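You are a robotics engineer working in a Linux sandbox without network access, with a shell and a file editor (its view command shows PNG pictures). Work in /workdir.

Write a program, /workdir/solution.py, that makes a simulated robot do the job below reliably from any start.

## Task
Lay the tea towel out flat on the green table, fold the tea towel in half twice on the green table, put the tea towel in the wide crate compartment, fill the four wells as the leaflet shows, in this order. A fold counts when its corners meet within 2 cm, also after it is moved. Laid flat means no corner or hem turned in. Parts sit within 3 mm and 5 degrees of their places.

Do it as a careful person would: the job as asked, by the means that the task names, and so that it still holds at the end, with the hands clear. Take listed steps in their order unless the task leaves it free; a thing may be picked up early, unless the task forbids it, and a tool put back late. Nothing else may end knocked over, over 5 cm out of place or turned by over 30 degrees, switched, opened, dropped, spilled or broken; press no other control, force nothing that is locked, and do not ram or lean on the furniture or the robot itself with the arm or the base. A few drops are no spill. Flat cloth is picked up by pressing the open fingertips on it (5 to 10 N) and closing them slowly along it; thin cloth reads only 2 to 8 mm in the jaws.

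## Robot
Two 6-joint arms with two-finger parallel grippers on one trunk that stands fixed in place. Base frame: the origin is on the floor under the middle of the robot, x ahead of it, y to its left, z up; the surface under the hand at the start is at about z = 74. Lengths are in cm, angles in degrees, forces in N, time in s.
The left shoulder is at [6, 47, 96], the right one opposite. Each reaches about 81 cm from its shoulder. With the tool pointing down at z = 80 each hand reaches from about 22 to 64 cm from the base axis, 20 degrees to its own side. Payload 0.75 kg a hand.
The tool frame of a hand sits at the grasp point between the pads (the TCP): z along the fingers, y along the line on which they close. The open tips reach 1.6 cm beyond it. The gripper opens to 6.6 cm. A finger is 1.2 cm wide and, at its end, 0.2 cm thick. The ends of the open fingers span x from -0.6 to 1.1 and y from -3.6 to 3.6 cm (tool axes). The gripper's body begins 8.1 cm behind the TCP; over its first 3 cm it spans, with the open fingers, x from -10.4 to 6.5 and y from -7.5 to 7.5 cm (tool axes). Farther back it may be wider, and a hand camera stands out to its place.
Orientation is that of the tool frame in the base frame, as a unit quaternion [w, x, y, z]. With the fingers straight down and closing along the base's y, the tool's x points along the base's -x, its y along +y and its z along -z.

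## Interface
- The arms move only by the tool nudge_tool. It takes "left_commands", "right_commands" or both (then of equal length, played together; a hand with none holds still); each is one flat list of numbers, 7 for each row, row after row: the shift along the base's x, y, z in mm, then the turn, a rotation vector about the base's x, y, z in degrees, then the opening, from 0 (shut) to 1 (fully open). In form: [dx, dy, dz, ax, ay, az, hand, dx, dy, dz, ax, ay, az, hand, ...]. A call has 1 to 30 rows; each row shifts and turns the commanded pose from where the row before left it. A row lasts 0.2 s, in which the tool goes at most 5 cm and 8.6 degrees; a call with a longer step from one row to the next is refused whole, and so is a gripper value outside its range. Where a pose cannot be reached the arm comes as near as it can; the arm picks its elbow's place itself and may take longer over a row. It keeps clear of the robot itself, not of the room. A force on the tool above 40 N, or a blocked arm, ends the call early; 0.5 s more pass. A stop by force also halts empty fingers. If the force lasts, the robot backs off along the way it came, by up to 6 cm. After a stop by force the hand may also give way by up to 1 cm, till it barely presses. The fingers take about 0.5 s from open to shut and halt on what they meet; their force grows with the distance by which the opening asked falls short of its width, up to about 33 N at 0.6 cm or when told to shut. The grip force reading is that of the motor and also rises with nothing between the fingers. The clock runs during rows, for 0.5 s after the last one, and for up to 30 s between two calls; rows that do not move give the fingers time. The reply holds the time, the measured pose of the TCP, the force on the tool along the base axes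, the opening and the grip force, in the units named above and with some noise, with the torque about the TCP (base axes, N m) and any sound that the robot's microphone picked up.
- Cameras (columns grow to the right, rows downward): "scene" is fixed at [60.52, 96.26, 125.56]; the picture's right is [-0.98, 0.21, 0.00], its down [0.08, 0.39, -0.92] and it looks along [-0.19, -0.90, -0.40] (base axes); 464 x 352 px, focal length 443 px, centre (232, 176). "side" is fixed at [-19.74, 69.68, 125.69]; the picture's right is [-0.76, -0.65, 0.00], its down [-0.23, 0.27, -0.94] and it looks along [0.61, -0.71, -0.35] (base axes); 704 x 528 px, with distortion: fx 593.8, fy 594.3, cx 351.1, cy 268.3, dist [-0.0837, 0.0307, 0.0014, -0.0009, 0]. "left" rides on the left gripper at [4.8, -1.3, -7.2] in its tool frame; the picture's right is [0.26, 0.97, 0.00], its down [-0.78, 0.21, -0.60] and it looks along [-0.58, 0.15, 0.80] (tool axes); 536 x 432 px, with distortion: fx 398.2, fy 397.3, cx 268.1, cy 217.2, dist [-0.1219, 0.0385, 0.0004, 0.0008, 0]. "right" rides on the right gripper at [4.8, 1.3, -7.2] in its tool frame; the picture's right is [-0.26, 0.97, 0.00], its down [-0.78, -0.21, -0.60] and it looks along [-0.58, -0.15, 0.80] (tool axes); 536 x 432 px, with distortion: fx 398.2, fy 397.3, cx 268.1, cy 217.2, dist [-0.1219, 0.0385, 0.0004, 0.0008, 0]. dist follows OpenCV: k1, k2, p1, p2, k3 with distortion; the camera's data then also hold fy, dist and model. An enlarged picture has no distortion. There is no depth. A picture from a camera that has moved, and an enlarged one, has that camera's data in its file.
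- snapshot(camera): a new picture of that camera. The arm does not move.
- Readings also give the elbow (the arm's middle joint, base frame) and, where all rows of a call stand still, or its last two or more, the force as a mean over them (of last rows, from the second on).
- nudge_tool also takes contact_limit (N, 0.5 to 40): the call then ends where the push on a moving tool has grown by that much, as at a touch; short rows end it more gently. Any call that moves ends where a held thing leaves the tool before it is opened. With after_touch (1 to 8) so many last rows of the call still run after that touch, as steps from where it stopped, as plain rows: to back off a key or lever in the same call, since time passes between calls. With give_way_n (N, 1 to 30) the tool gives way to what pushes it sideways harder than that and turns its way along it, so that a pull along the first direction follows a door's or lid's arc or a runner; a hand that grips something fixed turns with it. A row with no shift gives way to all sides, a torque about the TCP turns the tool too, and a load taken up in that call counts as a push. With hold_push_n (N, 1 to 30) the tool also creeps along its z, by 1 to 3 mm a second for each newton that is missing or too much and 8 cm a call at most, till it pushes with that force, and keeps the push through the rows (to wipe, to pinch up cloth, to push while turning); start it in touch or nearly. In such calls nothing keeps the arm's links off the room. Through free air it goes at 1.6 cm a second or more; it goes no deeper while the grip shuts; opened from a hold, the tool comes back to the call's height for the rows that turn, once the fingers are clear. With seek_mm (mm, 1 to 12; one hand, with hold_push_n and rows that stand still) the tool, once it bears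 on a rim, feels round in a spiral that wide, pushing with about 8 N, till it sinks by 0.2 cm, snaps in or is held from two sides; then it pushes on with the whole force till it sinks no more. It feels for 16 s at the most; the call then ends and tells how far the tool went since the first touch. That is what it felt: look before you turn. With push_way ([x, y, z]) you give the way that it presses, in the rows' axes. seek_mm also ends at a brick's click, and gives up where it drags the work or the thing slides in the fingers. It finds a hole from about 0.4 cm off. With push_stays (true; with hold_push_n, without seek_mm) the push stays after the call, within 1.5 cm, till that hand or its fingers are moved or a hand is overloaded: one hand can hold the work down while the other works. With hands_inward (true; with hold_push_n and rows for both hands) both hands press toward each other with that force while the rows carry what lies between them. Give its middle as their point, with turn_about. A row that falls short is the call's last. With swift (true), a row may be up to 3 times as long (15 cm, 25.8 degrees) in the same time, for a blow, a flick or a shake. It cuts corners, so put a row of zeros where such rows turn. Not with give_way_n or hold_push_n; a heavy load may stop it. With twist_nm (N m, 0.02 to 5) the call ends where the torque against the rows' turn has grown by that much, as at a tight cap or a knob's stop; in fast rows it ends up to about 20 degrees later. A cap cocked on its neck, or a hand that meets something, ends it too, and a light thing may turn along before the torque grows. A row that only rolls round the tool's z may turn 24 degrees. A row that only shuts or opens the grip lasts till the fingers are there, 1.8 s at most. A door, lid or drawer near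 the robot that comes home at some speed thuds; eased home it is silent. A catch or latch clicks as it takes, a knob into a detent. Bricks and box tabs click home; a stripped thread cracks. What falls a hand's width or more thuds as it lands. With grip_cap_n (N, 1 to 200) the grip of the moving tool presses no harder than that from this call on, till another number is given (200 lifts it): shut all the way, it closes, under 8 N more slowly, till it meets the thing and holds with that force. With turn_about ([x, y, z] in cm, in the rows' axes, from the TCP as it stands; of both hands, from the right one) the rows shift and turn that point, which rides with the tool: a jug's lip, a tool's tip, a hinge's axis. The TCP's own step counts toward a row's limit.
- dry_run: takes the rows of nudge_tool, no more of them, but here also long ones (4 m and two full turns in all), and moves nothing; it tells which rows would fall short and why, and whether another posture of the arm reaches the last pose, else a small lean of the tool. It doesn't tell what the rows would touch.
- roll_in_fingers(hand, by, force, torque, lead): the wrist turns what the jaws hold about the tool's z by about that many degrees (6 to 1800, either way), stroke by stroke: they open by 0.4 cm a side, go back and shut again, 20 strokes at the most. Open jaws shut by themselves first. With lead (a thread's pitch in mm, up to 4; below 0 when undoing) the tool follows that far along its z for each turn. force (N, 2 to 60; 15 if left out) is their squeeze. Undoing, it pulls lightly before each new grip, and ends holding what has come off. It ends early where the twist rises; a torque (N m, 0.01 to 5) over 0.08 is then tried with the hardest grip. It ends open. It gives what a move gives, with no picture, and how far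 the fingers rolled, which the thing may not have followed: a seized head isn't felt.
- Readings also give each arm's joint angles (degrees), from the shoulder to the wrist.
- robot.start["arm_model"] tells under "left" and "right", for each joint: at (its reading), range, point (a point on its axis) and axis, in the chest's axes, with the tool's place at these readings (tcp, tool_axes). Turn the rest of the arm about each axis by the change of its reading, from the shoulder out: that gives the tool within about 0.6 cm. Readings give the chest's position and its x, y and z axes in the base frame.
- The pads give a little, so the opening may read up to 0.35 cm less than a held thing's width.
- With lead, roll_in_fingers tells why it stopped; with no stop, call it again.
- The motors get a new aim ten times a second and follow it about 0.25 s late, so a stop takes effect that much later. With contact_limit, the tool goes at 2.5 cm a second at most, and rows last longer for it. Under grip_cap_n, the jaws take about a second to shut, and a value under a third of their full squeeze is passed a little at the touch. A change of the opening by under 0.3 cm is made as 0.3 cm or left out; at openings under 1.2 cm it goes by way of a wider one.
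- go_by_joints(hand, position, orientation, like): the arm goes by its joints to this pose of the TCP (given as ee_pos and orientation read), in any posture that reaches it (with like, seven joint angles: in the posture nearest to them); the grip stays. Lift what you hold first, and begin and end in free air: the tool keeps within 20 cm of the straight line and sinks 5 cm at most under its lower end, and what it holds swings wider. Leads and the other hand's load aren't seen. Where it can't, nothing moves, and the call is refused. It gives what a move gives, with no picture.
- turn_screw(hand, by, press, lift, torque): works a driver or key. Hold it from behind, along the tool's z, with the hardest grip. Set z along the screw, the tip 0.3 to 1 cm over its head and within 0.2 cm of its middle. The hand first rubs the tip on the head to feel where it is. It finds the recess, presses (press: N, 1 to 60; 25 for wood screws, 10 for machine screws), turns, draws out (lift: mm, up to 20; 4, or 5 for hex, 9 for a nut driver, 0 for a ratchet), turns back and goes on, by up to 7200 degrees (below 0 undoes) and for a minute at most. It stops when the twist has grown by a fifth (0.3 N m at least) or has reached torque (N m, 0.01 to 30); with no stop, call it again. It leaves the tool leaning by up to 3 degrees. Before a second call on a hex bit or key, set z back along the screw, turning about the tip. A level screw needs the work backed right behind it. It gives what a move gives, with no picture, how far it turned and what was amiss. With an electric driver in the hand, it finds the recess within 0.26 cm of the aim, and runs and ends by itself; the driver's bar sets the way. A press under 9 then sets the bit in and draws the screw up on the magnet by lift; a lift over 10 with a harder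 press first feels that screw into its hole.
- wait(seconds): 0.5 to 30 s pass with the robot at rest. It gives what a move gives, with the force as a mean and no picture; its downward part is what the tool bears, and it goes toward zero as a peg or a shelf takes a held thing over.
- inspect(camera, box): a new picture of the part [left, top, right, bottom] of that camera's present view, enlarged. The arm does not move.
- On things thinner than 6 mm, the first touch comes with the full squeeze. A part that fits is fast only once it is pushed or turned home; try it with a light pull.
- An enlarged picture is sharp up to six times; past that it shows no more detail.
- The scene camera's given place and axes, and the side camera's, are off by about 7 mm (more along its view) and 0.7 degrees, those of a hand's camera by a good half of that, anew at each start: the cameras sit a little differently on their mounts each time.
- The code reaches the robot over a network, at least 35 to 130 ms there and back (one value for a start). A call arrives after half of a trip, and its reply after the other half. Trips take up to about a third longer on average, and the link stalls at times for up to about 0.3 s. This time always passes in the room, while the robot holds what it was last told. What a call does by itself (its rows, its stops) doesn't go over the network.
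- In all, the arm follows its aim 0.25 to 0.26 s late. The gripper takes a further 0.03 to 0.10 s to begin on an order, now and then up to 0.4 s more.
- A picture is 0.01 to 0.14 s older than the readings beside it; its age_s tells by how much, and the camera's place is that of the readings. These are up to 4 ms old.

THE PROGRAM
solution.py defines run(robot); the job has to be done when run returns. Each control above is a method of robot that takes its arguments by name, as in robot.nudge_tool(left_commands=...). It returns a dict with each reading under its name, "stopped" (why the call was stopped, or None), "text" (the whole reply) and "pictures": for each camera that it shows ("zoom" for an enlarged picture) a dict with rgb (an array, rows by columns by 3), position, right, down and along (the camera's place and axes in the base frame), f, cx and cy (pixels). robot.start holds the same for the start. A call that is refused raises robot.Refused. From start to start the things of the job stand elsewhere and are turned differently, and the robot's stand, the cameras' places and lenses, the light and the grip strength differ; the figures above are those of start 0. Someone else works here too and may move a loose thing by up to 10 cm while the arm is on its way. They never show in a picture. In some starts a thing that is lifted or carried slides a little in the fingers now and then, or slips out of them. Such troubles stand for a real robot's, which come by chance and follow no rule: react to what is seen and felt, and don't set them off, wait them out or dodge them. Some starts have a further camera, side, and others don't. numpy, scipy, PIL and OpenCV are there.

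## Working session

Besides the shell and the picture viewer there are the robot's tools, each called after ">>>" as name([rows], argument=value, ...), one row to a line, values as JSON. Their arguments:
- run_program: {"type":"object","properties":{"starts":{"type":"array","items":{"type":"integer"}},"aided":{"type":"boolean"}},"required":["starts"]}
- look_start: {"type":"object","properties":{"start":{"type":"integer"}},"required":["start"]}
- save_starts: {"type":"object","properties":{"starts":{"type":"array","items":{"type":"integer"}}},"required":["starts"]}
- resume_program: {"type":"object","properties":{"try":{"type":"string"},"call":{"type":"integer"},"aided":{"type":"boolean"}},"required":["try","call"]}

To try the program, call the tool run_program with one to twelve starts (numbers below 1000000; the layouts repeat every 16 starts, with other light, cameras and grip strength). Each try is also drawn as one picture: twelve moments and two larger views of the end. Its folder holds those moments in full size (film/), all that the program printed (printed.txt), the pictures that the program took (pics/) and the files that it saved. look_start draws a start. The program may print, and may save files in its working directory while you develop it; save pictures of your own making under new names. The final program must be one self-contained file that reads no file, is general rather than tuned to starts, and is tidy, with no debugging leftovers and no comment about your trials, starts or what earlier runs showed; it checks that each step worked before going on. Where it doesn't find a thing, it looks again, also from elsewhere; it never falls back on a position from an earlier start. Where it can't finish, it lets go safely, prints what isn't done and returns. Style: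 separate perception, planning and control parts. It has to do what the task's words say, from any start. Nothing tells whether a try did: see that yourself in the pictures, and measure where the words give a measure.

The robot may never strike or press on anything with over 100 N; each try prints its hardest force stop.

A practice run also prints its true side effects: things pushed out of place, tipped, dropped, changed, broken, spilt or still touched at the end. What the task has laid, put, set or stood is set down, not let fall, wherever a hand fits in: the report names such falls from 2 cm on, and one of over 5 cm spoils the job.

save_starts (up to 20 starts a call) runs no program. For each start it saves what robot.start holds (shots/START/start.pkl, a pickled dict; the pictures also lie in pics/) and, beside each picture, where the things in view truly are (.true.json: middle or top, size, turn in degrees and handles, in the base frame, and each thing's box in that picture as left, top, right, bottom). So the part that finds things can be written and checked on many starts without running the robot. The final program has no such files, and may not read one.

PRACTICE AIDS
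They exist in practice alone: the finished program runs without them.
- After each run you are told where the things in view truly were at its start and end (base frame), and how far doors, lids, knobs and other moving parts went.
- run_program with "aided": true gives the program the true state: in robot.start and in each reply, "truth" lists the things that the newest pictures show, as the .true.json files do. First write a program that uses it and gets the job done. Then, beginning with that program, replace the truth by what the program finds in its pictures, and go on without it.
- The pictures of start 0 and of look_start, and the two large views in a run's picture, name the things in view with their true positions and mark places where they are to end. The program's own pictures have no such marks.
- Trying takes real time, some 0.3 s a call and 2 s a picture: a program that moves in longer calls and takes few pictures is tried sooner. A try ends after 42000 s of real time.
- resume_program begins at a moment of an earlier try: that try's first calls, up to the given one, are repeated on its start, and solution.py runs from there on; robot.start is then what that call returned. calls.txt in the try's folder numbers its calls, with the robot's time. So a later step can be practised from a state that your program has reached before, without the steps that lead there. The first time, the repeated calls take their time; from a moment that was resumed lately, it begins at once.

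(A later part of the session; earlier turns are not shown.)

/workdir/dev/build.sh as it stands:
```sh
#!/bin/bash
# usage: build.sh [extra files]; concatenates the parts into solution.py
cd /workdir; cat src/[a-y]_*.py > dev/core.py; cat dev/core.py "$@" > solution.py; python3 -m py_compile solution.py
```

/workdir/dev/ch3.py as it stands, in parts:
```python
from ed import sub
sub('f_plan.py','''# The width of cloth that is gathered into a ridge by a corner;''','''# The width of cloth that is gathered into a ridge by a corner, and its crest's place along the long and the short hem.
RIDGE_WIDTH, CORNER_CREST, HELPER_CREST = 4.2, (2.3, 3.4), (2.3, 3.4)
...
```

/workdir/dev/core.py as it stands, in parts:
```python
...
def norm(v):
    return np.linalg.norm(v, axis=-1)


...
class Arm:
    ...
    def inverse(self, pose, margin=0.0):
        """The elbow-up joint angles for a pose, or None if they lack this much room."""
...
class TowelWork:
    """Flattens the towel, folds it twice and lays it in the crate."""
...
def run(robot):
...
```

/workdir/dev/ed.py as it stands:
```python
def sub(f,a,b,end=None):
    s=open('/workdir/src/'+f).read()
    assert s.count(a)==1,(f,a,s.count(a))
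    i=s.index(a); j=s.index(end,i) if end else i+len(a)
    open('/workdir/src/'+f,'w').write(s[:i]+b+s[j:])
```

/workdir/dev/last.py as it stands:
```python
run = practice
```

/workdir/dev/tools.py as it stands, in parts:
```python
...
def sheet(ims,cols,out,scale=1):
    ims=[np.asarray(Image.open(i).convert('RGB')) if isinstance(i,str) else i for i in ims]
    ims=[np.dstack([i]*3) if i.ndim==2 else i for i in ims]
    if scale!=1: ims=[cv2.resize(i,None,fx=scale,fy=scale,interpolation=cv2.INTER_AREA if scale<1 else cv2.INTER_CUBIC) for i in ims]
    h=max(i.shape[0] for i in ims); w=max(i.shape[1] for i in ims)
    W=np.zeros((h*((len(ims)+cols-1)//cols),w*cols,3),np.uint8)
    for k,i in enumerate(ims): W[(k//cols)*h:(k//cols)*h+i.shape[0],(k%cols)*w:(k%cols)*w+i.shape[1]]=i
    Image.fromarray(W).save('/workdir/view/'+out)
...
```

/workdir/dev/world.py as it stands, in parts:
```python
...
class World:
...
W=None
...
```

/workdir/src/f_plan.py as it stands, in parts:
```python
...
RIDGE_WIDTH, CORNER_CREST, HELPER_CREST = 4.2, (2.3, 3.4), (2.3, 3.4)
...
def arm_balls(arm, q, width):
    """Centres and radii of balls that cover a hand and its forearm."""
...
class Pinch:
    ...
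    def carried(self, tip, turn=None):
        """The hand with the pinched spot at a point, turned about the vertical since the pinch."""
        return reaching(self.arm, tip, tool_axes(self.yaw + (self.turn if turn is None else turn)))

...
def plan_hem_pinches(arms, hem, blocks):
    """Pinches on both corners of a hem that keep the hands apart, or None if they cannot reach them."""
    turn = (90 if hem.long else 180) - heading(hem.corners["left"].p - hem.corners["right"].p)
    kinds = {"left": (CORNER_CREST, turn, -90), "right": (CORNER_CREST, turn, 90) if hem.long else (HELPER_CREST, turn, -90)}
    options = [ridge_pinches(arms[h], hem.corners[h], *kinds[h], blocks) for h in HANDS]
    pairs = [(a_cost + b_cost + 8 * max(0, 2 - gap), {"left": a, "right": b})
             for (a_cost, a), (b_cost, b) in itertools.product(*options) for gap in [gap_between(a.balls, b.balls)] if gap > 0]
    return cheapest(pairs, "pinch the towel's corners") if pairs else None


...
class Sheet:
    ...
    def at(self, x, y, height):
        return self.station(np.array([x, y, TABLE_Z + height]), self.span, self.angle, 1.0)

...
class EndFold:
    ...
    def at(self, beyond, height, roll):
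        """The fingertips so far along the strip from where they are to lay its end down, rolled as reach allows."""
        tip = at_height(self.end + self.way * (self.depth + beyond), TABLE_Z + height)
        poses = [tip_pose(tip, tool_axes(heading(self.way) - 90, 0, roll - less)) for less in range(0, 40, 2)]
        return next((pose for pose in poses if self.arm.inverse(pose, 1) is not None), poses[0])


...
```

```bash
cd /workdir; cat src/b_view.py src/c_things.py
```

```text
# ======================================================================================
# Perception: pictures and self-calibration
# ======================================================================================

# Ranges of log(red / green), log(blue / green) and brightness, all taken against the table's own.
COLOURS = {
    "table": (-0.15, 0.085, -0.11, 0.11, 0.45, 9), "cloth": (0.085, 2.0, -0.03, 0.6, 0.55, 9),
    "red": (0.48, 2.0, 0.08, 0.6, 0.2, 9), "wood": (0.2, 0.7, -0.5, -0.03, 0.2, 9),
    "gold": (0.15, 0.62, -2.0, -0.44, 0.2, 9), "lilac": (0.17, 0.42, 0.31, 0.7, 0.5, 9),
    "blue": (-0.8, 0.0, 0.3, 1.2, 0.2, 9), "amber": (0.36, 1.5, -0.6, -0.08, 0.12, 0.72),
}


def disc(radius):
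    return cv2.getStructuringElement(cv2.MORPH_ELLIPSE, (2 * radius + 1, 2 * radius + 1))


def grown(mask, radius):
    return cv2.dilate(mask.astype(np.uint8), disc(radius)) > 0


def shrunk(mask, radius):
    return cv2.erode(mask.astype(np.uint8), disc(radius)) > 0


class View:
    """A hand camera's picture; its place follows the arm's latest calibration."""

    def __init__(self, picture, arm, q, opening):
        self.arm, self.q, self.opening = arm, q, opening
        self.rgb = np.ascontiguousarray(picture["rgb"], np.uint8)
        self.size = np.array(self.rgb.shape[1::-1])
        self.focal = np.array([picture["f"], picture.get("fy", picture["f"])])
        self.centre = np.array([picture["cx"], picture["cy"]])
        self.dist = np.array(picture.get("dist", np.zeros(5)), float)
        tool = arm.forward(q)
        axes = Rotation.from_matrix(np.array([picture[k] for k in ("right", "down", "along")]).T).as_matrix()
        self.mount = Pose(tool.R.T @ (picture["position"] - tool.p), tool.R.T @ axes)
        self.cached = (None, None)
        self.masks = {}

    def camera_with(self, errors):
        tool = self.arm.forward(self.q + self.arm.offset(self.q, errors))
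        return Pose(tool.p + tool.R @ (self.mount.p + errors[9:12]), tool.R @ turn_matrix(errors[6:9]) @ self.mount.R)

    @property
    def camera(self):
        if self.cached[0] is not self.arm.errors:
            self.cached = (self.arm.errors, self.camera_with(self.arm.errors))
        return self.cached[1]

    def project(self, points, camera=None):
        """Pixels of points; those far outside the view land far outside the picture."""
        camera = camera or self.camera
        local = (points - camera.p) @ camera.R
        xy = np.clip(local[..., :2] / np.maximum(local[..., 2:], 1e-3), -3, 3)
        x, y = xy[..., 0], xy[..., 1]
        k1, k2, p1, p2, _ = self.dist
        r2 = x * x + y * y
        radial = 1 + k1 * r2 + k2 * r2 * r2
        bent = np.stack([x * radial + 2 * p1 * x * y + p2 * (r2 + 2 * x * x),
                         y * radial + 2 * p2 * x * y + p1 * (r2 + 2 * y * y)], -1)
        return bent * self.focal + self.centre

    def local_rays(self, uv):
        K = np.array([[self.focal[0], 0, self.centre[0]], [0, self.focal[1], self.centre[1]], [0, 0, 1]])
        xy = cv2.undistortPoints(np.asarray(uv, float).reshape(-1, 1, 2), K, self.dist).reshape(-1, 2)
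        return unit(at_height(xy, 1.0))

    def inside(self, uv, border=2):
        return ((uv >= border) & (uv <= self.size - 1 - border)).all(-1)

    @cached_property
    def smooth(self):
        return cv2.GaussianBlur(self.rgb.astype(np.float32), (0, 0), 0.8)

    @cached_property
    def fingers(self):
        """The pixels that the hand's own fingers hide."""
        dark = shrunk(self.smooth.max(2) < 70, 2)
        labels = cv2.connectedComponents(dark.astype(np.uint8))[1]
        keep = [k for k in np.unique(np.r_[labels[-1], labels[150:, 0], labels[150:, -1]]) if k]
        return grown(np.isin(labels, keep), 7)

    @cached_property
    def tint(self):
        """Each pixel's hue and brightness against the table's."""
        rgb = self.smooth + 4
        hue = np.log(rgb[..., [0, 2]] / rgb[..., 1:2])
        green = (hue[..., 0] < -0.11) & (hue[..., 1] < -0.08) & (rgb[..., 1] > 70) & (rgb[..., 1] < 250)
        if green.mean() < 0.02:
            return np.dstack([hue + [0.19, 0.23], rgb.max(2) / 170])
        return np.dstack([hue - np.median(hue[green], axis=0), rgb.max(2) / np.median(rgb[green, 1])])

    def mask(self, colour):
        """The pixels of that colour."""
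        if colour not in self.masks:
            low, high = np.reshape(COLOURS[colour], (3, 2)).T
            found = ((self.tint > low) & (self.tint < high)).all(2)
            if colour == "lilac":
                found &= self.smooth[..., 2] > self.smooth[..., 1] + 12
            self.masks[colour] = cv2.medianBlur(found.astype(np.uint8), 3) > 0
        return self.masks[colour]

    def share(self, colour, uv, others=()):
        """How much of that colour there is at a grid of pixels, apart from what is on other things."""
        mask = self.mask(colour)
        if others:
            mask = mask & ~grown(np.any([solid.silhouette(pose, self) for solid, pose in others], axis=0), 5)
        return cv2.remap(mask.astype(np.float32), uv.astype(np.float32), None, cv2.INTER_LINEAR)

    @cached_property
    def rim(self):
        """Where the bare table ends in the picture, as points on the plane at distance 1."""
        table = self.mask("table")
        uv = np.argwhere(table & ~shrunk(table, 1) & ~self.fingers)[:, ::-1]
        rays = self.local_rays(uv) if len(uv) else np.zeros((0, 3))
        return rays[:, :2] / rays[:, 2:]

    @cached_property
    def features(self):
        """Lines of sight, descriptors and weights of the picture's keypoints."""
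        sift = cv2.SIFT_create(900, contrastThreshold=0.012, enable_precise_upscale=True)
        points, descriptors = sift.detectAndCompute(cv2.cvtColor(self.rgb, cv2.COLOR_RGB2GRAY),
                                                    (~self.fingers).astype(np.uint8))
        if len(points) < 2:
            return None
        return (self.local_rays([k.pt for k in points]), np.sqrt(descriptors / descriptors.sum(1, keepdims=True)),
                1 / np.hypot(1, np.array([k.size for k in points]) / 6))


class Matches:
    """Keypoints seen in two pictures each: their lines of sight have to meet."""

    def __init__(self, views):
        self.views = [v for v in views if v.features]
        rows = []
        for (a, first), (b, second) in itertools.combinations(enumerate(self.views), 2):
            likeness = first.features[1] @ second.features[1].T
            best = likeness.argmax(1)
            gaps = np.sqrt(np.maximum(2 - 2 * np.partition(likeness, -2, axis=1)[:, -2:], 1e-9))
            i = np.flatnonzero((likeness.argmax(0)[best] == np.arange(len(best))) & (gaps[:, 1] < 0.75 * gaps[:, 0]))
            if len(i) >= 8:
                weight = np.minimum(first.features[2][i], second.features[2][best[i]]) * min(1.0, (60 / len(i)) ** 0.5)
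                rows.append(np.c_[np.tile([a, b], (len(i), 1)), first.features[0][i], second.features[0][best[i]], weight])
        table = np.vstack(rows) if rows else np.zeros((0, 9))
        self.first, self.second = table[:, :2].T.astype(int)
        self.rays, self.weight = (table[:, 2:5], table[:, 5:8]), table[:, 8]

    def misses(self, cameras):
        """By how many pixels each pair of lines of sight misses."""
        p, R = (np.array(part) for part in zip(*(cameras[v] for v in self.views)))
        a = np.einsum("nij,nj->ni", R[self.first], self.rays[0])
        b = np.einsum("nij,nj->ni", R[self.second], self.rays[1])
        base = p[self.second] - p[self.first]
        spread = np.sqrt((np.cross(a, base) ** 2).sum(1) + (np.cross(b, base) ** 2).sum(1) + 1e-9)
        return (np.cross(a, b) * base).sum(1) / spread * 400


def robust_step(residuals, x, scale, spread, mean=0.0):
    """One Gauss-Newton step on residuals(x) -> (misses, weights), with a prior on x."""
    r, weight = residuals(x)
    J = np.array([(residuals(x + 1e-3 * e)[0] - r) / 1e-3 for e in np.eye(len(x))]).T
    W = (weight / scale / (1 + (r / scale) ** 2)) ** 2
    information = J.T @ (J * W[:, None]) + np.diag(1 / spread ** 2)
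    return x - np.linalg.solve(information, J.T @ (W * r) + (x - mean) / spread ** 2), information


def calibrate_by_features(arms, matches):
    """Set the arms' errors so that the matches fit; returns the share that does."""
    def residuals(x):
        errors = dict(zip(HANDS, np.split(x, 2)))
        return matches.misses({v: v.camera_with(errors[v.arm.hand]) for v in matches.views}), matches.weight / 2

    x = np.concatenate([arms[h].errors for h in HANDS])
    for scale in np.repeat([20, 8, 3, 1.2, 0.6], 3):
        x = robust_step(residuals, x, scale, np.tile(Arm.ERROR_SPREAD, 2))[0]
    for hand, errors in zip(HANDS, np.split(x, 2)):
        arms[hand].errors = errors
    return np.mean(abs(residuals(x)[0]) < 1.2)


# ======================================================================================
# Perception: table, crate, leaflet and items
# ======================================================================================

class TopView:
    """A grid on a level plane, and what the views show at each of its cells."""

    def __init__(self, views, low, high, cell, z=TABLE_Z + 0.1):
        self.low, self.cell = np.asarray(low, float), cell
        self.xy = np.dstack(np.meshgrid(*(np.arange(a, b, cell) for a, b in zip(low, high)), indexing="ij"))
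        self.points = at_height(self.xy, z)
        self.pixels = {view: view.project(self.points) for view in views}

    def count(self, colour, others=()):
        """In how many of the views each cell has that colour."""
        return sum(np.round(view.share(colour, uv, others)) for view, uv in self.pixels.items())

    @cached_property
    def bare(self):
        return self.count("table") > 0

    def at(self, mask, xy):
        return ndimage.map_coordinates(mask.astype(np.uint8), ((xy - self.low) / self.cell).T, order=0, mode="nearest") > 0

    def best(self, scores):
        return self.xy[np.unravel_index(scores.argmax(), scores.shape)]

    def outside(self, blocks, margin):
        return np.all([block.distance(self.points) > margin for block in blocks], axis=0)

    def patch(self, mask, weight=1.0):
        """The connected part of a mask that weighs most, without its whiskers."""
        radius = max(1, round(0.3 / self.cell))
        labels, count = ndimage.label(grown(shrunk(mask, radius), radius + 1) & mask)
        if count == 0:
            raise Failure("a thing is not in sight")
        return labels == 1 + np.argmax(ndimage.sum(mask * weight, labels, range(1, count + 1)))


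def box_points(x, y, z):
    return np.array(list(itertools.product((-x / 2, x / 2), (-y / 2, y / 2), (-z / 2, z / 2))))


def ring_points(*rings):
    return np.array([[*along(angle) * radius, z] for radius, z in rings for angle in range(0, 360, 15)])


class Solid:
    """A thing of known shape, made of convex parts, that is placed by its outline against the table."""

    def __init__(self, *parts):
        self.parts, self.points = parts, np.vstack(parts)

    def resting(self, xy, yaw, tilt=np.eye(3)):
        return Pose(at_height(xy, TABLE_Z - (self.points @ tilt[2]).min()), rot(2, yaw) @ tilt)

    def misses(self, pose, view, rim):
        """How many pixels the rim points lie outside the outline."""
        gaps = []
        for part in self.parts:
            local = (pose.p + part @ pose.R.T - view.camera.p) @ view.camera.R
            hull = cv2.convexHull((local[:, :2] / np.maximum(local[:, 2:], 1.0)).astype(np.float32))[:, 0].astype(float)
            normals = -across(unit(np.roll(hull, -1, 0) - hull))
            gaps.append((rim @ normals.T - (hull * normals).sum(1)).max(1))
        return np.min(gaps, axis=0) * view.focal[0] - 0.8

    def fit(self, views, pose, play=2.0):
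        """Shift a pose by up to about play, and turn it about the vertical, to fit the views."""
        def moved(x):
            return Pose(pose.p + [x[0], x[1], 0], rot(2, x[2] * 10) @ pose.R)

        def residuals(x):
            return np.concatenate([self.misses(moved(x), view, rim) for view, rim in rims.items()]), 0.3

        x = np.zeros(3)
        for reach in (play, play / 2, play / 4, 0.25, 0.15):
            bands = {view: max(3.0, reach * view.focal[0] / norm(pose.p - view.camera.p)) for view in views}
            rims = {view: view.rim[abs(self.misses(moved(x), view, view.rim)) < band][::2] for view, band in bands.items()}
            for _ in range(2):
                x = robust_step(residuals, x, np.mean(list(bands.values())) / 3, np.array([play, play, 4.0]))[0]
        return moved(x)

    def silhouette(self, pose, view):
        mask = np.zeros(view.rgb.shape[:2], np.uint8)
        for part in self.parts:
            uv = view.project(pose.p + part @ pose.R.T)
            cv2.fillConvexPoly(mask, cv2.convexHull(np.round(uv).astype(np.int32)), 1)
        return mask > 0

    def agreement(self, views, pose):
        """The share of the visible outline that has table outside it, less that with table inside."""
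        outer, inner = [], []
        for view in views:
            mask, table = self.silhouette(pose, view), view.mask("table")
            play = max(2, round(0.2 * view.focal[0] / norm(pose.p - view.camera.p)))
            outer.append(table[grown(mask, play + 2) & ~grown(mask, play) & ~view.fingers])
            inner.append(table[shrunk(mask, play) & ~shrunk(mask, play + 2) & ~view.fingers])
        outer, inner = np.concatenate(outer), np.concatenate(inner)
        return outer.sum() / (len(outer) + 20) - 2 * inner.sum() / (len(inner) + 1)


class Item(Solid):
    """A thing for a well: its colour, its well in the crate's axes, and where below its top it is held."""

    def __init__(self, name, colour, well, hold, *parts):
        super().__init__(*parts)
        self.name, self.colour, self.well, self.hold = name, colour, np.array(well), hold
        self.size = np.ptp(self.points, axis=0)
        self.round = len(self.points) > 8

    def coloured(self, views, pose):
        """How many pixels within the outline have the item's colour, per view."""
        return np.array([view.mask(self.colour)[self.silhouette(pose, view)].sum() for view in views])

    def contour(self, view, pose):
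        """Points of the body that lie on its outline, and the outline's outward directions in the picture."""
        rows = []
        for part in self.parts:
            uv = view.project(pose.p + part @ pose.R.T)
            ring = cv2.convexHull(uv.astype(np.float32), returnPoints=False)[:, 0]
            for i, j in zip(ring, np.roll(ring, -1)):
                count = int(norm(uv[j] - uv[i]) / 5) + 1
                rows += [[*(part[i] + (part[j] - part[i]) * (k + 0.5) / count), *-across(unit(uv[j] - uv[i]))] for k in range(count)]
        return np.hsplit(np.array(rows), [3])

    def fit_held(self, view, pose, tool):
        """The pose in the fingers of the camera's own hand that puts the outline on the picture's edges."""
        (points, normals), pivot = self.contour(view, pose), tip_of(tool)
        colours = np.dstack([view.tint[..., :2], np.log(view.tint[..., 2] + 0.05) / 2]).astype(np.float32)

        def moved(x):
            turn = turn_matrix(tool.R[:, 1] * x[3])
            return Pose(pivot + turn @ (pose.p - pivot) + tool.R @ x[:3], turn @ pose.R)

        best, spread = np.zeros(4), np.array([0.6, 0.2, 0.7, 7.0])
        steps = np.array(list(itertools.product(*(np.linspace(-1, 1, count) for count in (7, 3, 5, 5)))))
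        for share, gap in ((1, 4), (0.45, 2.5), (0.2, 1.5), (0.1, 1)):
            options = best + steps * spread * share
            uv = view.project(np.array([p + points @ R.T for p, R in map(moved, options)]))
            outer, inner = (cv2.remap(colours, (uv + normals * way).astype(np.float32), None, cv2.INTER_LINEAR,
                                      borderMode=cv2.BORDER_REPLICATE) for way in (gap, -gap))
            best = options[np.argmax(np.tanh(norm(outer - inner) / 0.3).mean(1) - 0.02 * norm(options / spread) ** 2)]
        return moved(best)

    def top_first(self, views, pose):
        """The pose, turned end for end if the gold lid is seen at its foot."""
        if self.colour != "gold":
            return pose
        lid = Solid(self.points[self.points[:, 2] > 0], self.points[self.points[:, 2] > 0] * [1, 1, 0.5])
        poses = pose, Pose(pose.p, pose.R @ rot(0, 180))
        return max(poses, key=lambda p: sum(view.mask("gold")[lid.silhouette(p, view)].sum() for view in views))

    def guess(self, views, xy, tilt, yaws):
        """The resting pose near a place that covers most of the item's colour and least of the table."""
        shifts = at_height(list(itertools.product(np.arange(-4, 4.1, 0.4), repeat=2)), 0.0)
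        points = np.vstack([self.points[::1 + 2 * self.round] * share for share in (0.85, 0.6, 0.3)])
        options = []
        for pose in (self.resting(xy, yaw, tilt) for yaw in yaws):
            placed = pose.p + points @ pose.R.T + shifts[:, None]
            scores = sum(view.share(self.colour, uv) - 3 * view.share("table", uv)
                         for view in views for uv in [view.project(placed)]).sum(1)
            scores = ndimage.uniform_filter(scores.reshape(21, 21), 2).ravel()
            options.append((scores.max(), Pose(pose.p + shifts[scores.argmax()], pose.R)))
        return [pose for _, pose in sorted(options, key=lambda option: -option[0])[:3]]

    def identify(self, views, xy):
        """The best pose near a place, standing or else lying, and its agreement with the views."""
        half_turn = range(0, 180, 20)
        postures = [(np.eye(3), [0] if self.round else half_turn),
                    (rot(0, 90), range(0, 360, 20) if len(self.parts) > 1 else half_turn)]
        postures += [] if self.round else [(rot(1, 90), half_turn)]
        best = (-math.inf, None)
        for tilt, yaws in postures:
            for pose in self.guess(views, xy, tilt, yaws) if best[0] < 0.85 else []:
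                pose = self.fit(views, pose, 1.0)
                best = max(best, (self.agreement(views, pose) - 0.05 * (tilt[2, 2] < 1), pose), key=lambda b: b[0])
        return best

    def find(self, views, others, near, radius):
        """The item's pose within a radius of a place, or None if no pose agrees enough with the views."""
        tops = [TopView(views, np.subtract(near[:2], radius), np.add(near[:2], radius), 0.5, TABLE_Z + z)
                for z in (0.8, 3.0, 5.2)]
        votes = sum(top.count(self.colour, others) * ~top.bare for top in tops)
        votes = ndimage.gaussian_filter(votes, 2) * (ndimage.uniform_filter(tops[0].bare.astype(float), 25) > 0.2)
        for _ in range(4):
            xy = tops[0].best(votes)
            counts = self.coloured(views, self.resting(xy, 0))
            best = [views[i] for i in np.argsort(-counts)[:4] if counts[i] > 20]
            score, pose = self.identify(best, xy) if best and votes.max() > 0.1 else (0, None)
            if score > 0.45:
                return self.top_first(best, pose)
            votes[norm(tops[0].xy - xy) < 5] = 0
        return None


# In the order of the leaflet's steps.
ITEMS = [
    Item("candle tin", "gold", (9.6, -10.55), 1.9, ring_points((2.69, -2.8), (2.75, 2.8))),
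    Item("wax melt bar", "lilac", (2.55, -10.55), 2.6, box_points(5.0, 1.8, 7.5)),
    Item("matchbox", "blue", (-3.5, -10.55), 1.8, box_points(3.6, 1.5, 5.6)),
    Item("oil bottle", "amber", (-9.75, -10.55), 3.9, ring_points((1.6, -3.8), (1.6, 1.0), (0.9, 1.9)),
         ring_points((1.0, 1.8), (1.0, 3.8))),
]
CRATE_SIZE = np.array([28.0, 28.8, 3.6])
CRATE_FLOOR_Z, WELL_DEPTH, CHAMFER = TABLE_Z + 0.5, 2.25, 0.15
COMPARTMENT, COMPARTMENT_SIZE = np.array([0.0, 3.5]), np.array([26.6, 20.4])
CRATE = Solid(box_points(*CRATE_SIZE))
LEAFLET_SIZE = np.array([19.3, 42.0, 27.6])
LEAFLET = Solid(np.array([(x, y, z) for x, z in ((-9.65, -13.8), (9.65, -13.8), (0.0, 13.8)) for y in (-21, 21)]))


def find_left_edge(top):
    """The y at which the table ends on the left."""
    table = grown(shrunk(top.bare, 2), 2)
    rows = table[(top.xy[:, 0, 0] > 22) & (top.xy[:, 0, 0] < 60) & table.any(1)]
    if len(rows) == 0:
        raise Failure("the table's edge is not in sight")
    return float(np.percentile(top.xy[0, -1, 1] - rows[:, ::-1].argmax(1) * top.cell, 65))


def find_near_edge(top):
    """The x at which the table begins."""
    table = top.patch(top.bare)
    return float(np.percentile(top.xy[0, 0, 0] + table[:, table.any(0)].argmax(0) * top.cell, 30))


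def find_crate(views, top):
    """The crate's pose; its wells lie along the side to the right."""
    wood = ndimage.uniform_filter(((top.count("wood") > 1) & ~top.bare).astype(float), CRATE_SIZE[:2] // top.cell)
    return refit_crate(views, CRATE.resting(top.best(wood), 0), 3.0)


def refit_crate(views, pose, play):
    views = [view for view in views if view.mask("wood").mean() > 0.08]
    if views:
        pose = CRATE.fit(views, pose, play)
        if CRATE.agreement(views, pose) > 0.3:
            return pose
    raise Failure("the crate is not in sight")


def well_rim(item):
    """Points on the inner rim of an item's well in the crate's axes, and their outward directions."""
    half = item.size[1::-1] / 2 + 0.04
    if item.round:
        outward = np.array([along(angle) for angle in range(0, 360, 12)])
        points = outward * half
    else:
        outward = np.repeat([along(angle) for angle in range(0, 360, 90)], 8, axis=0)
        points = (outward + across(outward) * np.tile(np.linspace(-0.75, 0.75, 8), 4)[:, None]) * half
    return np.c_[at_height(points + item.well, CRATE_SIZE[2] / 2 - CHAMFER), at_height(outward, 0.0)]


def align_wells(view, crate, items):
    """Fit the crate to the rims of these items' empty wells; also gives the share of the rims that fits."""
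    points, outward = np.hsplit(np.vstack([well_rim(item) for item in items]), 2)
    shade, pivot = np.log(view.smooth.sum(2) + 20), points.mean(0)

    def moved(x):
        R = rot(2, x[3]) @ crate.R
        return Pose(crate.p + x[:3] + (crate.R - R) @ pivot, R)

    def pixels(x, local):
        pose = moved(x)
        return view.project(pose.p + local @ pose.R.T).astype(np.float32)

    def residuals(x):
        return ((pixels(x, points) - found) * normals).sum(1), clear / 3

    x = np.zeros(4)
    for reach in (0.6, 0.3, 0.15):
        uv = pixels(x, points[:, None] + outward[:, None] * np.linspace(-reach, reach, 31)[:, None])
        profile = cv2.remap(shade, uv, None, cv2.INTER_LINEAR)
        rise = profile[:, 4:] - profile[:, :-4]
        hidden = cv2.remap(view.fingers.astype(np.uint8), uv, None, cv2.INTER_NEAREST).any(1)
        clear = view.inside(uv).all(1) & ~hidden & (rise.max(1) > 0.1 * reach)
        found, normals = uv[np.arange(len(uv)), rise.argmax(1) + 2], unit(uv[:, -1] - uv[:, 0])
        for _ in range(3):
            x = robust_step(residuals, x, 6 * reach, np.array([0.6, 0.6, 0.3, 1.0]))[0]
    return moved(x), np.mean(clear & (abs(residuals(x)[0]) < 1.5))


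def shows_seated(view, item, pose):
    """Whether the item's colour shows on what would stand out of its well, and hardly anywhere else."""
    points = pose.p + item.points @ pose.R.T
    above = at_height(points, np.maximum(points[:, 2], TABLE_Z + CRATE_SIZE[2]))
    outline = Solid(above).silhouette(Pose(np.zeros(3), np.eye(3)), view)
    colour = view.mask(item.colour)
    return colour[outline].mean() > 0.1 and colour[grown(outline, 40) & ~grown(outline, 10)].sum() < 0.3 * colour[outline].sum()


def towel_in_crate(views, crate):
    """The area of cloth within the crate's wide compartment, and that on its walls."""
    centre = (crate.p + crate.R @ at_height(COMPARTMENT, 0.0))[:2]
    areas = []
    for z, inner, outer in ((CRATE_FLOOR_Z + 1.0, -99, 0.0), (TABLE_Z + CRATE_SIZE[2], 0.1, 0.7)):
        top = TopView(views, centre - 17, centre + 17, 0.2, z)
        beyond = (abs((top.xy - centre) @ crate.R[:2, :2]) - COMPARTMENT_SIZE / 2).max(-1)
        cloth = (top.count("cloth") > 0) & (top.count("wood") == 0) & ~top.bare
        areas.append((cloth & (beyond > inner) & (beyond < outer)).sum() * top.cell ** 2)
    return areas


def find_leaflet(views, top, crate):
    """The pose of the leaflet's stand, which is behind the crate."""
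    x, y = top.xy[..., 0], top.xy[..., 1]
    paper = ~top.bare & (top.count("cloth") > 0) & (x > crate.p[0] + 14.5) & (x < crate.p[0] + 36) & (y < crate.p[1] + 40)
    cells = top.xy[top.patch(paper & (y > crate.p[1] - 27))]
    guess = np.percentile(cells[:, 0], 5) + LEAFLET_SIZE[0] / 2, np.percentile(cells[:, 1], 98) - LEAFLET_SIZE[1] / 2
    return LEAFLET.fit(views, LEAFLET.resting(guess, 0), 5.0)
```

```bash
cd /workdir; cat dev/world.py | head -150
```

```text
"""drawn stand-in of the room for dry checks of the whole program"""
import sys,pickle,numpy as np,importlib.util,cv2,time,traceback
from tools import start,truth,Rot,sheet
spec=importlib.util.spec_from_file_location('sol','/workdir/solution.py'); sol=importlib.util.module_from_spec(spec); spec.loader.exec_module(sol)
S=sol; Pose=S.Pose
N=('candle tin','wax melt bar','blue matchbox','small oil bottle')
COL=dict(table=(140,170,135),cloth=(220,220,220),red=(200,90,90),wood=(200,164,105),gold=(200,172,63),lilac=(177,160,210),blue=(55,100,165),amber=(105,55,25),floor=(82,82,82))
HEAPS=pickle.load(open('/workdir/dev/heaps.pkl','rb'))
def rect(L,W):
    m=np.zeros((600,600),np.uint8); x,y=np.meshgrid(*[np.arange(-30,30,.1)]*2,indexing='ij')
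    m[(abs(x)<W/2)&(abs(y)<L/2)]=1; m[(m>0)&((abs(abs(x)-W/2+1.5)<.5)|(abs(abs(x)-W/2+3.5)<.5))]=2; return m
class World:
    Refused=RuntimeError
    def __init__(s,n,seed=0):
        s.rng=np.random.default_rng(seed+n); n%=16; s.n=n; T=truth(n); s.start=dict(start(n)); s.r=dict(s.start); s.g=S.Rig(s); s.aim=dict(s.g.aim); s.t=0; s.calls=0; s.pics=0
        s.c=np.array(T['green table']['top'][:2]); s.crate=S.CRATE.resting(s.c-[12.95,30],0)
        lf=T.get('leaflet'); s.leaf=S.LEAFLET.resting(lf['centre'][:2],lf['yaw']+90) if lf else S.LEAFLET.resting(s.crate.p[:2]+[30,2],0)
        s.items={it:it.resting(T[k]['centre'][:2],T[k]['yaw']) for it,k in zip(S.ITEMS,N)}
        like=n if n in HEAPS else min(HEAPS,key=lambda k:S.norm(HEAPS[k][0]-T['tea towel']['centre'][:2]))
        s.cloth=[np.array(T['tea towel']['centre'][:2]),0.,HEAPS[like][1]]; s.held={}; s.ims=[]; s.least={}; s.where={}; s.mounts={}; s.stage='start'; s.slip=0
        for h in S.HANDS:
            v=S.View(s.start['pictures'][h],s.g.arms[h],s.g.read_joints(h),6.6); s.mounts[h]=v
            s.mounts[h].dirs=v.local_rays(np.dstack(np.meshgrid(np.arange(536),np.arange(432))).reshape(-1,2)).astype(np.float32)
    def near(s,k,v):
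        if v<.5 and v<s.least.get((s.stage,k),9): s.where[k]=[f.name for f in traceback.extract_stack()[:-2] if f.name!='g'][-6:-1]+[S.tip_of(s.tool(h)).round(0).tolist() for h in S.HANDS]
        s.least[s.stage,k]=min(s.least.get((s.stage,k),9),v)
    def q(s,h): return np.array(s.r[h+'_joint angles'])[S.Arm.JOINTS]
    def tool(s,h): return s.g.arms[h].forward(s.q(h))
    def nudge_tool(s,**kw):
        r=s.r=dict(s.r,stopped=None,text='',pictures={}); r.pop('arm_model',0); s.calls+=1
        R={h:np.reshape(kw[h+'_commands'],(-1,7)) for h in S.HANDS if h+'_commands' in kw}; n=len(next(iter(R.values()))); assert 1<=n<=30 and all(len(x)==n for x in R.values())
        for i in range(n):
          if r['stopped']: break
          for h in R:
            row=R[h][i]; a=s.g.arms[h]
            assert S.norm(row[:3])<=50 and S.norm(row[3:6])<=8.6 and 0<=row[6]<=1,row
            s.aim[h]=Pose(s.aim[h].p+row[:3]/10,S.turn_matrix(row[3:6])@s.aim[h].R); q=a.inverse(s.aim[h],-12)
            assert q is not None,(h,s.aim[h])
            if ((q<a.low-.5)|(q>a.high+.5)).any(): print('  limit',s.stage,h,q)
            F=a.sag(q)-a.rest_error(q,1); q=np.clip(s.q(h),q+a.sag(q)-F,q+a.sag(q)+F); r[h+'_joint angles']=list(np.insert(q,2,0))
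            P=a.forward(q); w=row[6]*6.6; r[h+'_opening']=max(.7 if s.stage=='pack' else .2,w)
            if h in s.held:
                it,rel,wd=s.held[h]; s.items[it]=S.moved_by(P,rel); r[h+'_opening']=max(w,wd-.15)
                slip=s.slip and 75.5<s.items[it].p[2]-it.size[2]/2 and s.rng.random()<s.slip and s.calls-s.gripped<3
                if w>wd or slip:
                    p=s.items[it]; inwell=S.norm((S.seated_in(it,s.crate)[0].p-p.p)[:2])<.3 and not slip; z=74+it.size[2]/2+.5*inwell
                    up=p.R[2,2]; del s.held[h]
                    if abs(up)>.9: s.items[it]=Pose(S.at_height(p.p,z),S.rot(2,S.heading(p.R[:,0])))
                    else: s.items[it]=it.resting(p.p[:2],S.heading(p.R[:,2])+90,S.rot(0,90))
                    if not slip and (abs(p.p[2]-s.items[it].p[2])>.5 or .1<abs(up)<.99 or up<-.9 and it.round): print('  released',it.name,'from %.1f up %.2f'%(p.p[2]-s.items[it].p[2],up))
                    if slip:
                        r[h+'_opening']=.01; r['stopped']='left the tool'; s.gripped=-9
                        if s.rng.random()<.8: s.items[it]=it.resting(p.p[:2]+s.rng.normal(0,2,2),s.rng.uniform(0,360),S.rot(0,90))
            elif w<.1 and 'grip_cap_n' in kw:
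                for it,p in s.items.items():
                    loc=(p.p+it.points@p.R.T-P.p)@P.R
                    if loc[:,0].min()<.25<loc[:,0].max() and abs(loc[:,1]).max()<3.6 and loc[:,2].min()<1.4<loc[:,2].max()+1:
                        s.held[h]=(it,Pose(P.R.T@(p.p-P.p),P.R.T@p.R),np.ptp(loc[:,1])); r[h+'_opening']=np.ptp(loc[:,1])-.15; s.gripped=s.calls
          B={h:S.arm_balls(s.g.arms[h],s.q(h),r[h+'_opening']) for h in S.HANDS}; near=s.near
          near('hands',S.gap_between(*B.values()))
          for h in R:
            near('stand',S.gap_to_blocks(B[h],[S.STAND])); near('leaf',S.gap_to_blocks(B[h],[S.block_of(S.LEAFLET,s.leaf)]))
            near('body-table',(B[h][0][8:,2]-B[h][1][8:]).min()-74 if S.tip_of(s.tool(h))[1]<s.c[1]+57 else 9)
            near('body-crate',S.gap_to_blocks((B[h][0][8:],B[h][1][8:]),[S.block_of(S.CRATE,s.crate)]))
            for it,p in s.items.items():
                if it.name not in s.stage and s.stage!='clear': near(it.name,S.gap_to_blocks(B[h],[S.block_of(it,p)]))
        s.t+=n*.2+.6; r['t']=s.t; return r
    def snapshot(s,camera):
        s.pics+=1; v=s.mounts[camera]; v.q=s.q(camera); v.cached=(None,None); cam=v.camera; d=v.dirs@cam.R.T.astype(np.float32)
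        k=np.where(d[:,2]<-.01,(74.05-cam.p[2])/np.minimum(d[:,2],-.01),1e4); xy=cam.p[:2]+d[:,:2]*k[:,None]
        im=np.where((abs(xy-s.c)<[34,59]).all(1)[:,None],COL['table'],COL['floor']).astype(np.uint8)
        if s.cloth:
            ij=np.clip(np.round(((xy-s.cloth[0])@S.rot(2,s.cloth[1])[:2,:2]+30)/.1),0,599).astype(int); m=s.cloth[2][ij[:,0],ij[:,1]]
            cl=lambda im:(im.__setitem__(m==1,COL['cloth']),im.__setitem__(m==2,COL['red']))
            cl(im)
        im=im.reshape(432,536,3)
        def paint(pts,col):
            if ((pts-cam.p)@cam.R[:,2]).min()>1: cv2.fillConvexPoly(im,cv2.convexHull(np.round(v.project(pts)*16).astype(np.int32)),col,shift=4)
        dense=lambda P:np.vstack([a+(b-a)*t for a in P for b in P for t in (.25,.5)]+[P])
        paint(dense(s.leaf.p+S.LEAFLET.points@s.leaf.R.T),COL['cloth']); paint(dense(s.crate.p+S.CRATE.points@s.crate.R.T),COL['wood'])
        for it in S.ITEMS: paint(s.crate.p+S.well_rim(it)[:,:3]@s.crate.R.T,(120,98,63))
        if s.cloth and s.stage in('pack','wells') and S.norm(s.cloth[0]-s.crate.p[:2])<9: cl(im.reshape(-1,3))
        for it,p in sorted(s.items.items(),key=lambda x:-S.norm(x[1].p-cam.p)):
            for part in it.parts:
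                P=p.p+part@p.R.T
                if 74.3<p.p[2]-it.size[2]/2<77 and S.norm((p.p-s.crate.p)[:2])<16: P[:,2]=np.maximum(P[:,2],77.6)
                paint(P,COL[it.colour])
        im=np.clip(im+s.rng.normal(0,1.5,im.shape),0,255).astype(np.uint8); s.ims.append(im)
        return dict(pictures={camera:dict(s.start['pictures'][camera],rgb=im,position=cam.p,right=cam.R[:,0],down=cam.R[:,1],along=cam.R[:,2])})
W=None
def hook(cls,name,before=None,after=None):
    f=getattr(cls,name)
    def g(self,*a,**k):
        t=W.t
        if before: before(self,*a)
        r=f(self,*a,**k)
        if after: after(self,r,*a)
        return r
    setattr(cls,name,g)
S.calibrate_by_features=lambda arms,m:1.; S.Matches=lambda v:None
def stage(n): return lambda self,*a:(setattr(W,'stage',n if isinstance(n,str) else n(*a)),W.times.append((W.stage,round(W.t))))
def lie(xy,a,L,Wd): W.cloth=[np.array(xy)+W.rng.normal(0,.5,2),a+W.rng.normal(0,2),rect(L,Wd)]
def skid(self,r,hand,poses,*a):
    p,q=S.tip_of(poses[0])[:2],S.tip_of(poses[-1])[:2]; d=S.wrap(S.heading(poses[-1].R[:,1])-S.heading(poses[0].R[:,1]))
    if a[0]==1.5:
        it=min(W.items,key=lambda k:S.norm(W.items[k].p[:2]-p)); W.items[it]=Pose(W.items[it].p+S.at_height(q-p,0.),W.items[it].R); print('  dragged',it.name); return
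    W.cloth[0]=q+S.rot(2,d)[:2,:2]@(W.cloth[0]-p); W.cloth[1]+=d
hook(S.Rig,'skid',after=skid)
T_=S.TowelWork
hook(S.ItemWork,'clear_table',stage('clear')); hook(T_,'flatten',stage('flatten')); hook(T_,'fold_lengthwise',stage('fold1')); hook(T_,'fold_across',stage('fold2')); hook(T_,'pack',stage('pack')); hook(S.ItemWork,'fill_well',stage(lambda it:'well '+it.name))
hook(T_,'trail',after=lambda self,r,*a:lie(self.scene.layout.hanging+[0,13],0,26,29))
def let_go(self,r,pinches,*a):
    L=W.lay; tips=[S.tip_of(W.tool(h))[:2] for h in pinches]
    if W.stage=='fold1': lie(np.mean(tips,0)-[7.5,0],0,45.2,15.9)
    if W.stage=='pack': W.cloth=[(W.crate.p+W.crate.R@S.at_height(S.COMPARTMENT,0.))[:2],90,rect(22.6,15.9)]
hook(S.Rig,'unpinch',after=lambda self,r,*a:lie([42+W.lay.shift,W.lay.towel_y],0,45.2,31.2)); hook(S.Rig,'let_go',after=let_go); hook(S.Scene,'survey',after=lambda self,r,*a:setattr(W,'lay',self.layout))
def overhang(self,r,strip,length,edge):
    tip=S.tip_of(W.tool('left')); W.end=strip.ends['right']+strip.leftward*(np.clip(8-strip.ends['right'][1],0,15)+2); W.cloth=[W.end+strip.leftward*15,S.heading(strip.leftward)-90,rect(30,15.9)]; W.way=strip.leftward
hook(T_,'take_overhang',after=overhang)
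hook(T_,'see_packet',before=lambda self,hand,spot:lie(W.end+W.way*11.3,S.heading(W.way)-90,22.6,15.9) if hand=='left' else None)
def fail(self,*a): Exception.__init__(self,*a); 'lost or caught' in a[0] or print('  Failure t=%.0f'%W.t,*a,[f.name for f in traceback.extract_stack()[-7:-1] if f.name!='g'])
S.Failure.__init__=fail
if 'towel' in sys.argv:
    S.ItemWork.fill_well=lambda *a:None
    hook(T_,'take_long_hem',before=lambda self,hem,P:print('  pinch',[(h[0],k.spot.round(),round(k.yaw),k.pitch,round(k.goal)) for h,k in P.items()]))
    hook(T_,'pull_nearer',before=lambda self,t,p:print('  pull',p))
if 'trace' in sys.argv:
    hook(S.ItemWork,'transfer',before=lambda self,hand,it,grip,goal,*a:print('  t%.0f'%W.t,hand[0],it.name[:5],self.scene.places[it].p.round(),'up %.0f'%self.scene.places[it].R[2,2],'axis %.0f'%S.heading(self.scene.places[it].R[:,2]),'->',goal.p.round(),'up %.0f'%goal.R[2,2],'yaw %.0f'%S.heading(goal.R[:,0]),'w %.1f'%grip.width))
if __name__=='__main__':
    np.set_printoptions(precision=2)
    for n in map(int,[a for a in sys.argv[1:] if a.isdigit()]):
        W=World(n); W.times=[]; W.slip=.15*('slip' in sys.argv); t0=time.process_time(); print('== start',n)
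        try: S.run(W)
        except Exception: print(traceback.format_exc()[-900:])
        print('  t %.0f cpu %.0f calls %d pics %d'%(W.t,time.process_time()-t0,W.calls,W.pics),[t for _,t in W.times],{k:round(float(v),1) for k,v in W.least.items() if v<.8})
        print('  wells',[round(float(S.norm(p.p-S.seated_in(it,W.crate)[0].p)),2) for it,p in W.items.items()])
        for k,v in W.where.items(): print('  near',k,v)
        sheet(W.ims[20:68],8,'w.png',.4)
```

```bash
cd /workdir/dev; cat > k1.py <<'E'
import sys; sys.argv=['x','towel']
import world as Wd, numpy as np
S=Wd.S; np.set_printoptions(precision=1,suppress=True)
f=S.TowelWork.trail
def trail(self,sheet):
    x,y=self.scene.layout.hanging; print('span',sheet.span)
    for yy,hh in((y,45),(y+7,40),(6,39.4+y)):
        st=sheet.at(x,yy,hh); B={}
        for h,k in sheet.pinches.items():
            P=k.carried(*st[h]); B[h]=S.arm_balls(k.arm,k.arm.inverse(P),.4); print('  ',h,'yaw',round(k.yaw+k.goal),'lean',round(np.degrees(np.arccos(-P.R[2,2]))),end='')
        a,b=B.values(); G=S.norm(a[0][:,None]-b[0])-a[1][:,None]-b[1]; print(' gap %.1f'%G.min(),np.unravel_index(G.argmin(),G.shape))
    raise KeyboardInterrupt
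S.TowelWork.trail=trail
for n in (2,3,4,9,0):
    Wd.W=Wd.World(n); Wd.W.times=[]
    try: S.run(Wd.W)
    except KeyboardInterrupt: pass
E
python3 k1.py 2>&1 | cut -c1-200
```

```text
  pinch [('l', array([52., -3.]), -42, 27, 132), ('r', array([ 39., -10.]), -87, 0, 201)]
span 19.88155453895054
   left yaw 90 lean 56   right yaw 114 lean 44 gap 6.2 (np.int64(9), np.int64(12))
   left yaw 90 lean 34   right yaw 114 lean 46 gap 3.3 (np.int64(9), np.int64(12))
   left yaw 90 lean 0   right yaw 114 lean 48 gap -2.0 (np.int64(9), np.int64(12))
  pinch [('l', array([55.,  9.]), -153, -9, 63), ('r', array([50., -6.]), -54, 0, 144)]
span 19.699999999999996
   left yaw -90 lean 56   right yaw 90 lean 44 gap 7.6 (np.int64(1), np.int64(8))
   left yaw -90 lean 34   right yaw 90 lean 46 gap 5.2 (np.int64(8), np.int64(12))
   left yaw -90 lean 0   right yaw 90 lean 48 gap 0.6 (np.int64(8), np.int64(12))
  pinch [('l', array([55., -6.]), -39, 42, 117), ('r', array([ 44., -12.]), -95, 0, 209)]
span 19.92744457740954
   left yaw 78 lean 62   right yaw 114 lean 40 gap 6.4 (np.int64(9), np.int64(12))
   left yaw 78 lean 40   right yaw 114 lean 40 gap 3.6 (np.int64(9), np.int64(12))
   left yaw 78 lean 0   right yaw 114 lean 46 gap -2.1 (np.int64(9), np.int64(12))
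  pull [-9.3  8. ]
  pinch [('l', array([50.,  4.]), 25, 6, 65), ('r', array([35., -3.]), -75, 0, 177)]
span 19.745890038459002
   left yaw 90 lean 62   right yaw 102 lean 40 gap 7.7 (np.int64(9), np.int64(11))
   left yaw 90 lean 40   right yaw 102 lean 40 gap 5.0 (np.int64(9), np.int64(12))
   left yaw 90 lean 0   right yaw 102 lean 46 gap -0.7 (np.int64(9), np.int64(12))
  pull [-9.8  6. ]
  pinch [('l', array([50.,  6.]), -163, 0, 73), ('r', array([47., -8.]), -63, 0, 153)]
span 19.699999999999996
   left yaw -90 lean 64   right yaw 90 lean 40 gap 7.9 (np.int64(1), np.int64(8))
   left yaw -90 lean 42   right yaw 90 lean 40 gap 6.6 (np.int64(8), np.int64(12))
   left yaw -90 lean 0   right yaw 90 lean 46 gap 0.9 (np.int64(8), np.int64(12))
```

```bash
cd /workdir/dev; python3 - <<'E'
from ed import sub
sub('f_plan.py','(HELPER_CREST, turn, -90)','(HELPER_CREST, turn, -115)')
E
cd /workdir; dev/build.sh; cd dev; python3 k1.py 2>&1 | cut -c1-200; sed -i 's/^S.TowelWork.trail=trail/S.TowelWork.trail=trail; S.HELPER_CREST=(2.3,5.5)/' k1.py;  python3 k1.py 2>&1 | cut -c1-200 | awk 'NR%5==0 || NR%5==2'; cat ed.py; cat wlog.py
```

```text
  pinch [('l', array([52., -3.]), -42, 27, 132), ('r', array([ 39., -10.]), -87, 0, 176)]
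span 19.88155453895054
   left yaw 90 lean 56   right yaw 89 lean 46 gap 7.2 (np.int64(4), np.int64(8))
   left yaw 90 lean 34   right yaw 89 lean 46 gap 5.5 (np.int64(9), np.int64(12))
   left yaw 90 lean 0   right yaw 89 lean 50 gap 0.5 (np.int64(9), np.int64(12))
  pinch [('l', array([55.,  9.]), -153, -9, 63), ('r', array([50., -6.]), -54, 0, 119)]
span 19.699999999999996
   left yaw -90 lean 56   right yaw 65 lean 46 gap 7.1 (np.int64(2), np.int64(8))
   left yaw -90 lean 34   right yaw 65 lean 46 gap 6.2 (np.int64(3), np.int64(8))
   left yaw -90 lean 0   right yaw 65 lean 50 gap 2.3 (np.int64(8), np.int64(8))
  pinch [('l', array([55., -6.]), -39, 42, 117), ('r', array([ 44., -12.]), -95, 0, 184)]
span 19.92744457740954
   left yaw 78 lean 62   right yaw 89 lean 40 gap 7.8 (np.int64(5), np.int64(8))
   left yaw 78 lean 40   right yaw 89 lean 40 gap 6.1 (np.int64(9), np.int64(12))
   left yaw 78 lean 0   right yaw 89 lean 46 gap 1.0 (np.int64(9), np.int64(12))
  pull [-9.3  8. ]
  pinch [('l', array([50.,  4.]), 25, 6, 65), ('r', array([35., -3.]), -75, 0, 152)]
span 19.745890038459002
   left yaw 90 lean 62   right yaw 77 lean 40 gap 7.5 (np.int64(5), np.int64(8))
   left yaw 90 lean 40   right yaw 77 lean 40 gap 6.9 (np.int64(7), np.int64(8))
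   left yaw 90 lean 0   right yaw 77 lean 46 gap 2.6 (np.int64(9), np.int64(12))
  pull [-9.8  6. ]
  pinch [('l', array([50.,  6.]), -163, 0, 73), ('r', array([47., -8.]), -63, 0, 128)]
span 19.699999999999996
   left yaw -90 lean 64   right yaw 65 lean 40 gap 7.8 (np.int64(2), np.int64(8))
   left yaw -90 lean 42   right yaw 65 lean 40 gap 6.9 (np.int64(3), np.int64(8))
   left yaw -90 lean 0   right yaw 65 lean 46 gap 1.8 (np.int64(8), np.int64(8))
span 17.781554538950537
   left yaw 90 lean 0   right yaw 89 lean 48 gap -0.9 (np.int64(9), np.int64(12))
span 17.645890038459
   left yaw -90 lean 0   right yaw 53 lean 48 gap -0.0 (np.int64(8), np.int64(8))
span 17.827444577409544
   left yaw 78 lean 0   right yaw 89 lean 44 gap -0.4 (np.int64(9), np.int64(12))
  pinch [('l', array([50.,  4.]), 25, 6, 65), ('r', array([37., -3.]), -75, 0, 152)]
   left yaw 90 lean 42   right yaw 77 lean 40 gap 5.5 (np.int64(6), np.int64(8))
  pull [-9.8  6. ]
   left yaw -90 lean 64   right yaw 65 lean 38 gap 6.5 (np.int64(2), np.int64(8))
   left yaw -90 lean 0   right yaw 65 lean 44 gap 0.5 (np.int64(8), np.int64(8))
def sub(f,a,b,end=None):
    s=open('/workdir/src/'+f).read()
    assert s.count(a)==1,(f,a,s.count(a))
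    i=s.index(a); j=s.index(end,i) if end else i+len(a)
    open('/workdir/src/'+f,'w').write(s[:i]+b+s[j:])
import os,sys; from world import *
import world
os.makedirs('/tmp/start99',exist_ok=True); os.chdir('/tmp/start99')
W=world.W=World(3); W.times=[]; f=W.snapshot; W.snapshot=lambda camera: f(camera) if camera in S.HANDS else dict(pictures={},truth=list(truth(3).values()))
S.Failure.__init__=S.fail; S.run(W); print(W.t); os.system('tail -5 dev.txt | cut -c1-200; wc -l dev.txt')
```

```bash
cd /workdir; dev/build.sh dev/devkit.py dev/log1.py dev/v26.py dev/last.py; cd dev; timeout 500 python3 wlog.py 2>&1 | tail -12 | cut -c1-220; grep -E "STAGE|CYCLE|MISM|UNFOLD|FAIL" /tmp/start99/dev.txt | cut -c1-150 | head -30
```

```text
[434 515s 24r] ironed open 0.29 top 80.2 [[34.0, 12.2, 74.1], [42.1, 11.3, 74.1], [55.5, 14.3, 74.1], [46.7, -12.0, 74.1]]
[439 521s 25r] in crate [333.52000000000004, 0.0]
[441 521s 25r] crate open 0.29 top 80.2 [[34.0, 12.2, 74.1], [42.1, 11.3, 74.1], [55.5, 14.3, 74.1], [46.7, -12.0, 74.1]]
[441 521s 25r] DONE pack
[443 521s 25r] packed open 0.29 top 80.2 [[34.0, 12.2, 74.1], [42.1, 11.3, 74.1], [55.5, 14.3, 74.1], [46.7, -12.0, 74.1]]
249 dev.txt
523.1999999999995
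[30 26s 5r] STAGE clear_table
[80 95s 7r] STAGE flatten
[132 163s 10r] CYCLE 0 width 3.4 inset 2.6 far 1
[132 163s 10r] STAGE fold_lengthwise
[155 187s 11r] MISMATCH 27.733193108619858
[155 187s 11r] UNFOLD
[187 221s 13r] STAGE flatten again
[187 221s 13r] CYCLE 1 width 4.2 inset 1.4 far 0
[187 221s 13r] STAGE fold_lengthwise
[210 245s 14r] MISMATCH 27.733193108619858
[210 245s 14r] UNFOLD
[242 280s 15r] STAGE flatten again
[242 280s 15r] CYCLE 2 width 5.2 inset 2.6 far 0
[242 280s 15r] STAGE fold_lengthwise
[265 303s 17r] MISMATCH 27.733193108619858
[265 303s 17r] UNFOLD
[297 338s 18r] STAGE flatten again
[297 338s 18r] CYCLE 3 width 3.4 inset 1.4 far 1
[297 338s 18r] STAGE fold_lengthwise
[320 362s 19r] MISMATCH 27.733193108619858
[320 362s 19r] UNFOLD
[352 397s 21r] STAGE flatten again
[352 397s 21r] CYCLE 4 width 4.2 inset 2.6 far 1
[352 397s 21r] STAGE fold_lengthwise
[375 420s 22r] MISMATCH 27.733193108619858
[375 420s 22r] STAGE fold_across
[405 468s 23r] STAGE pack
```

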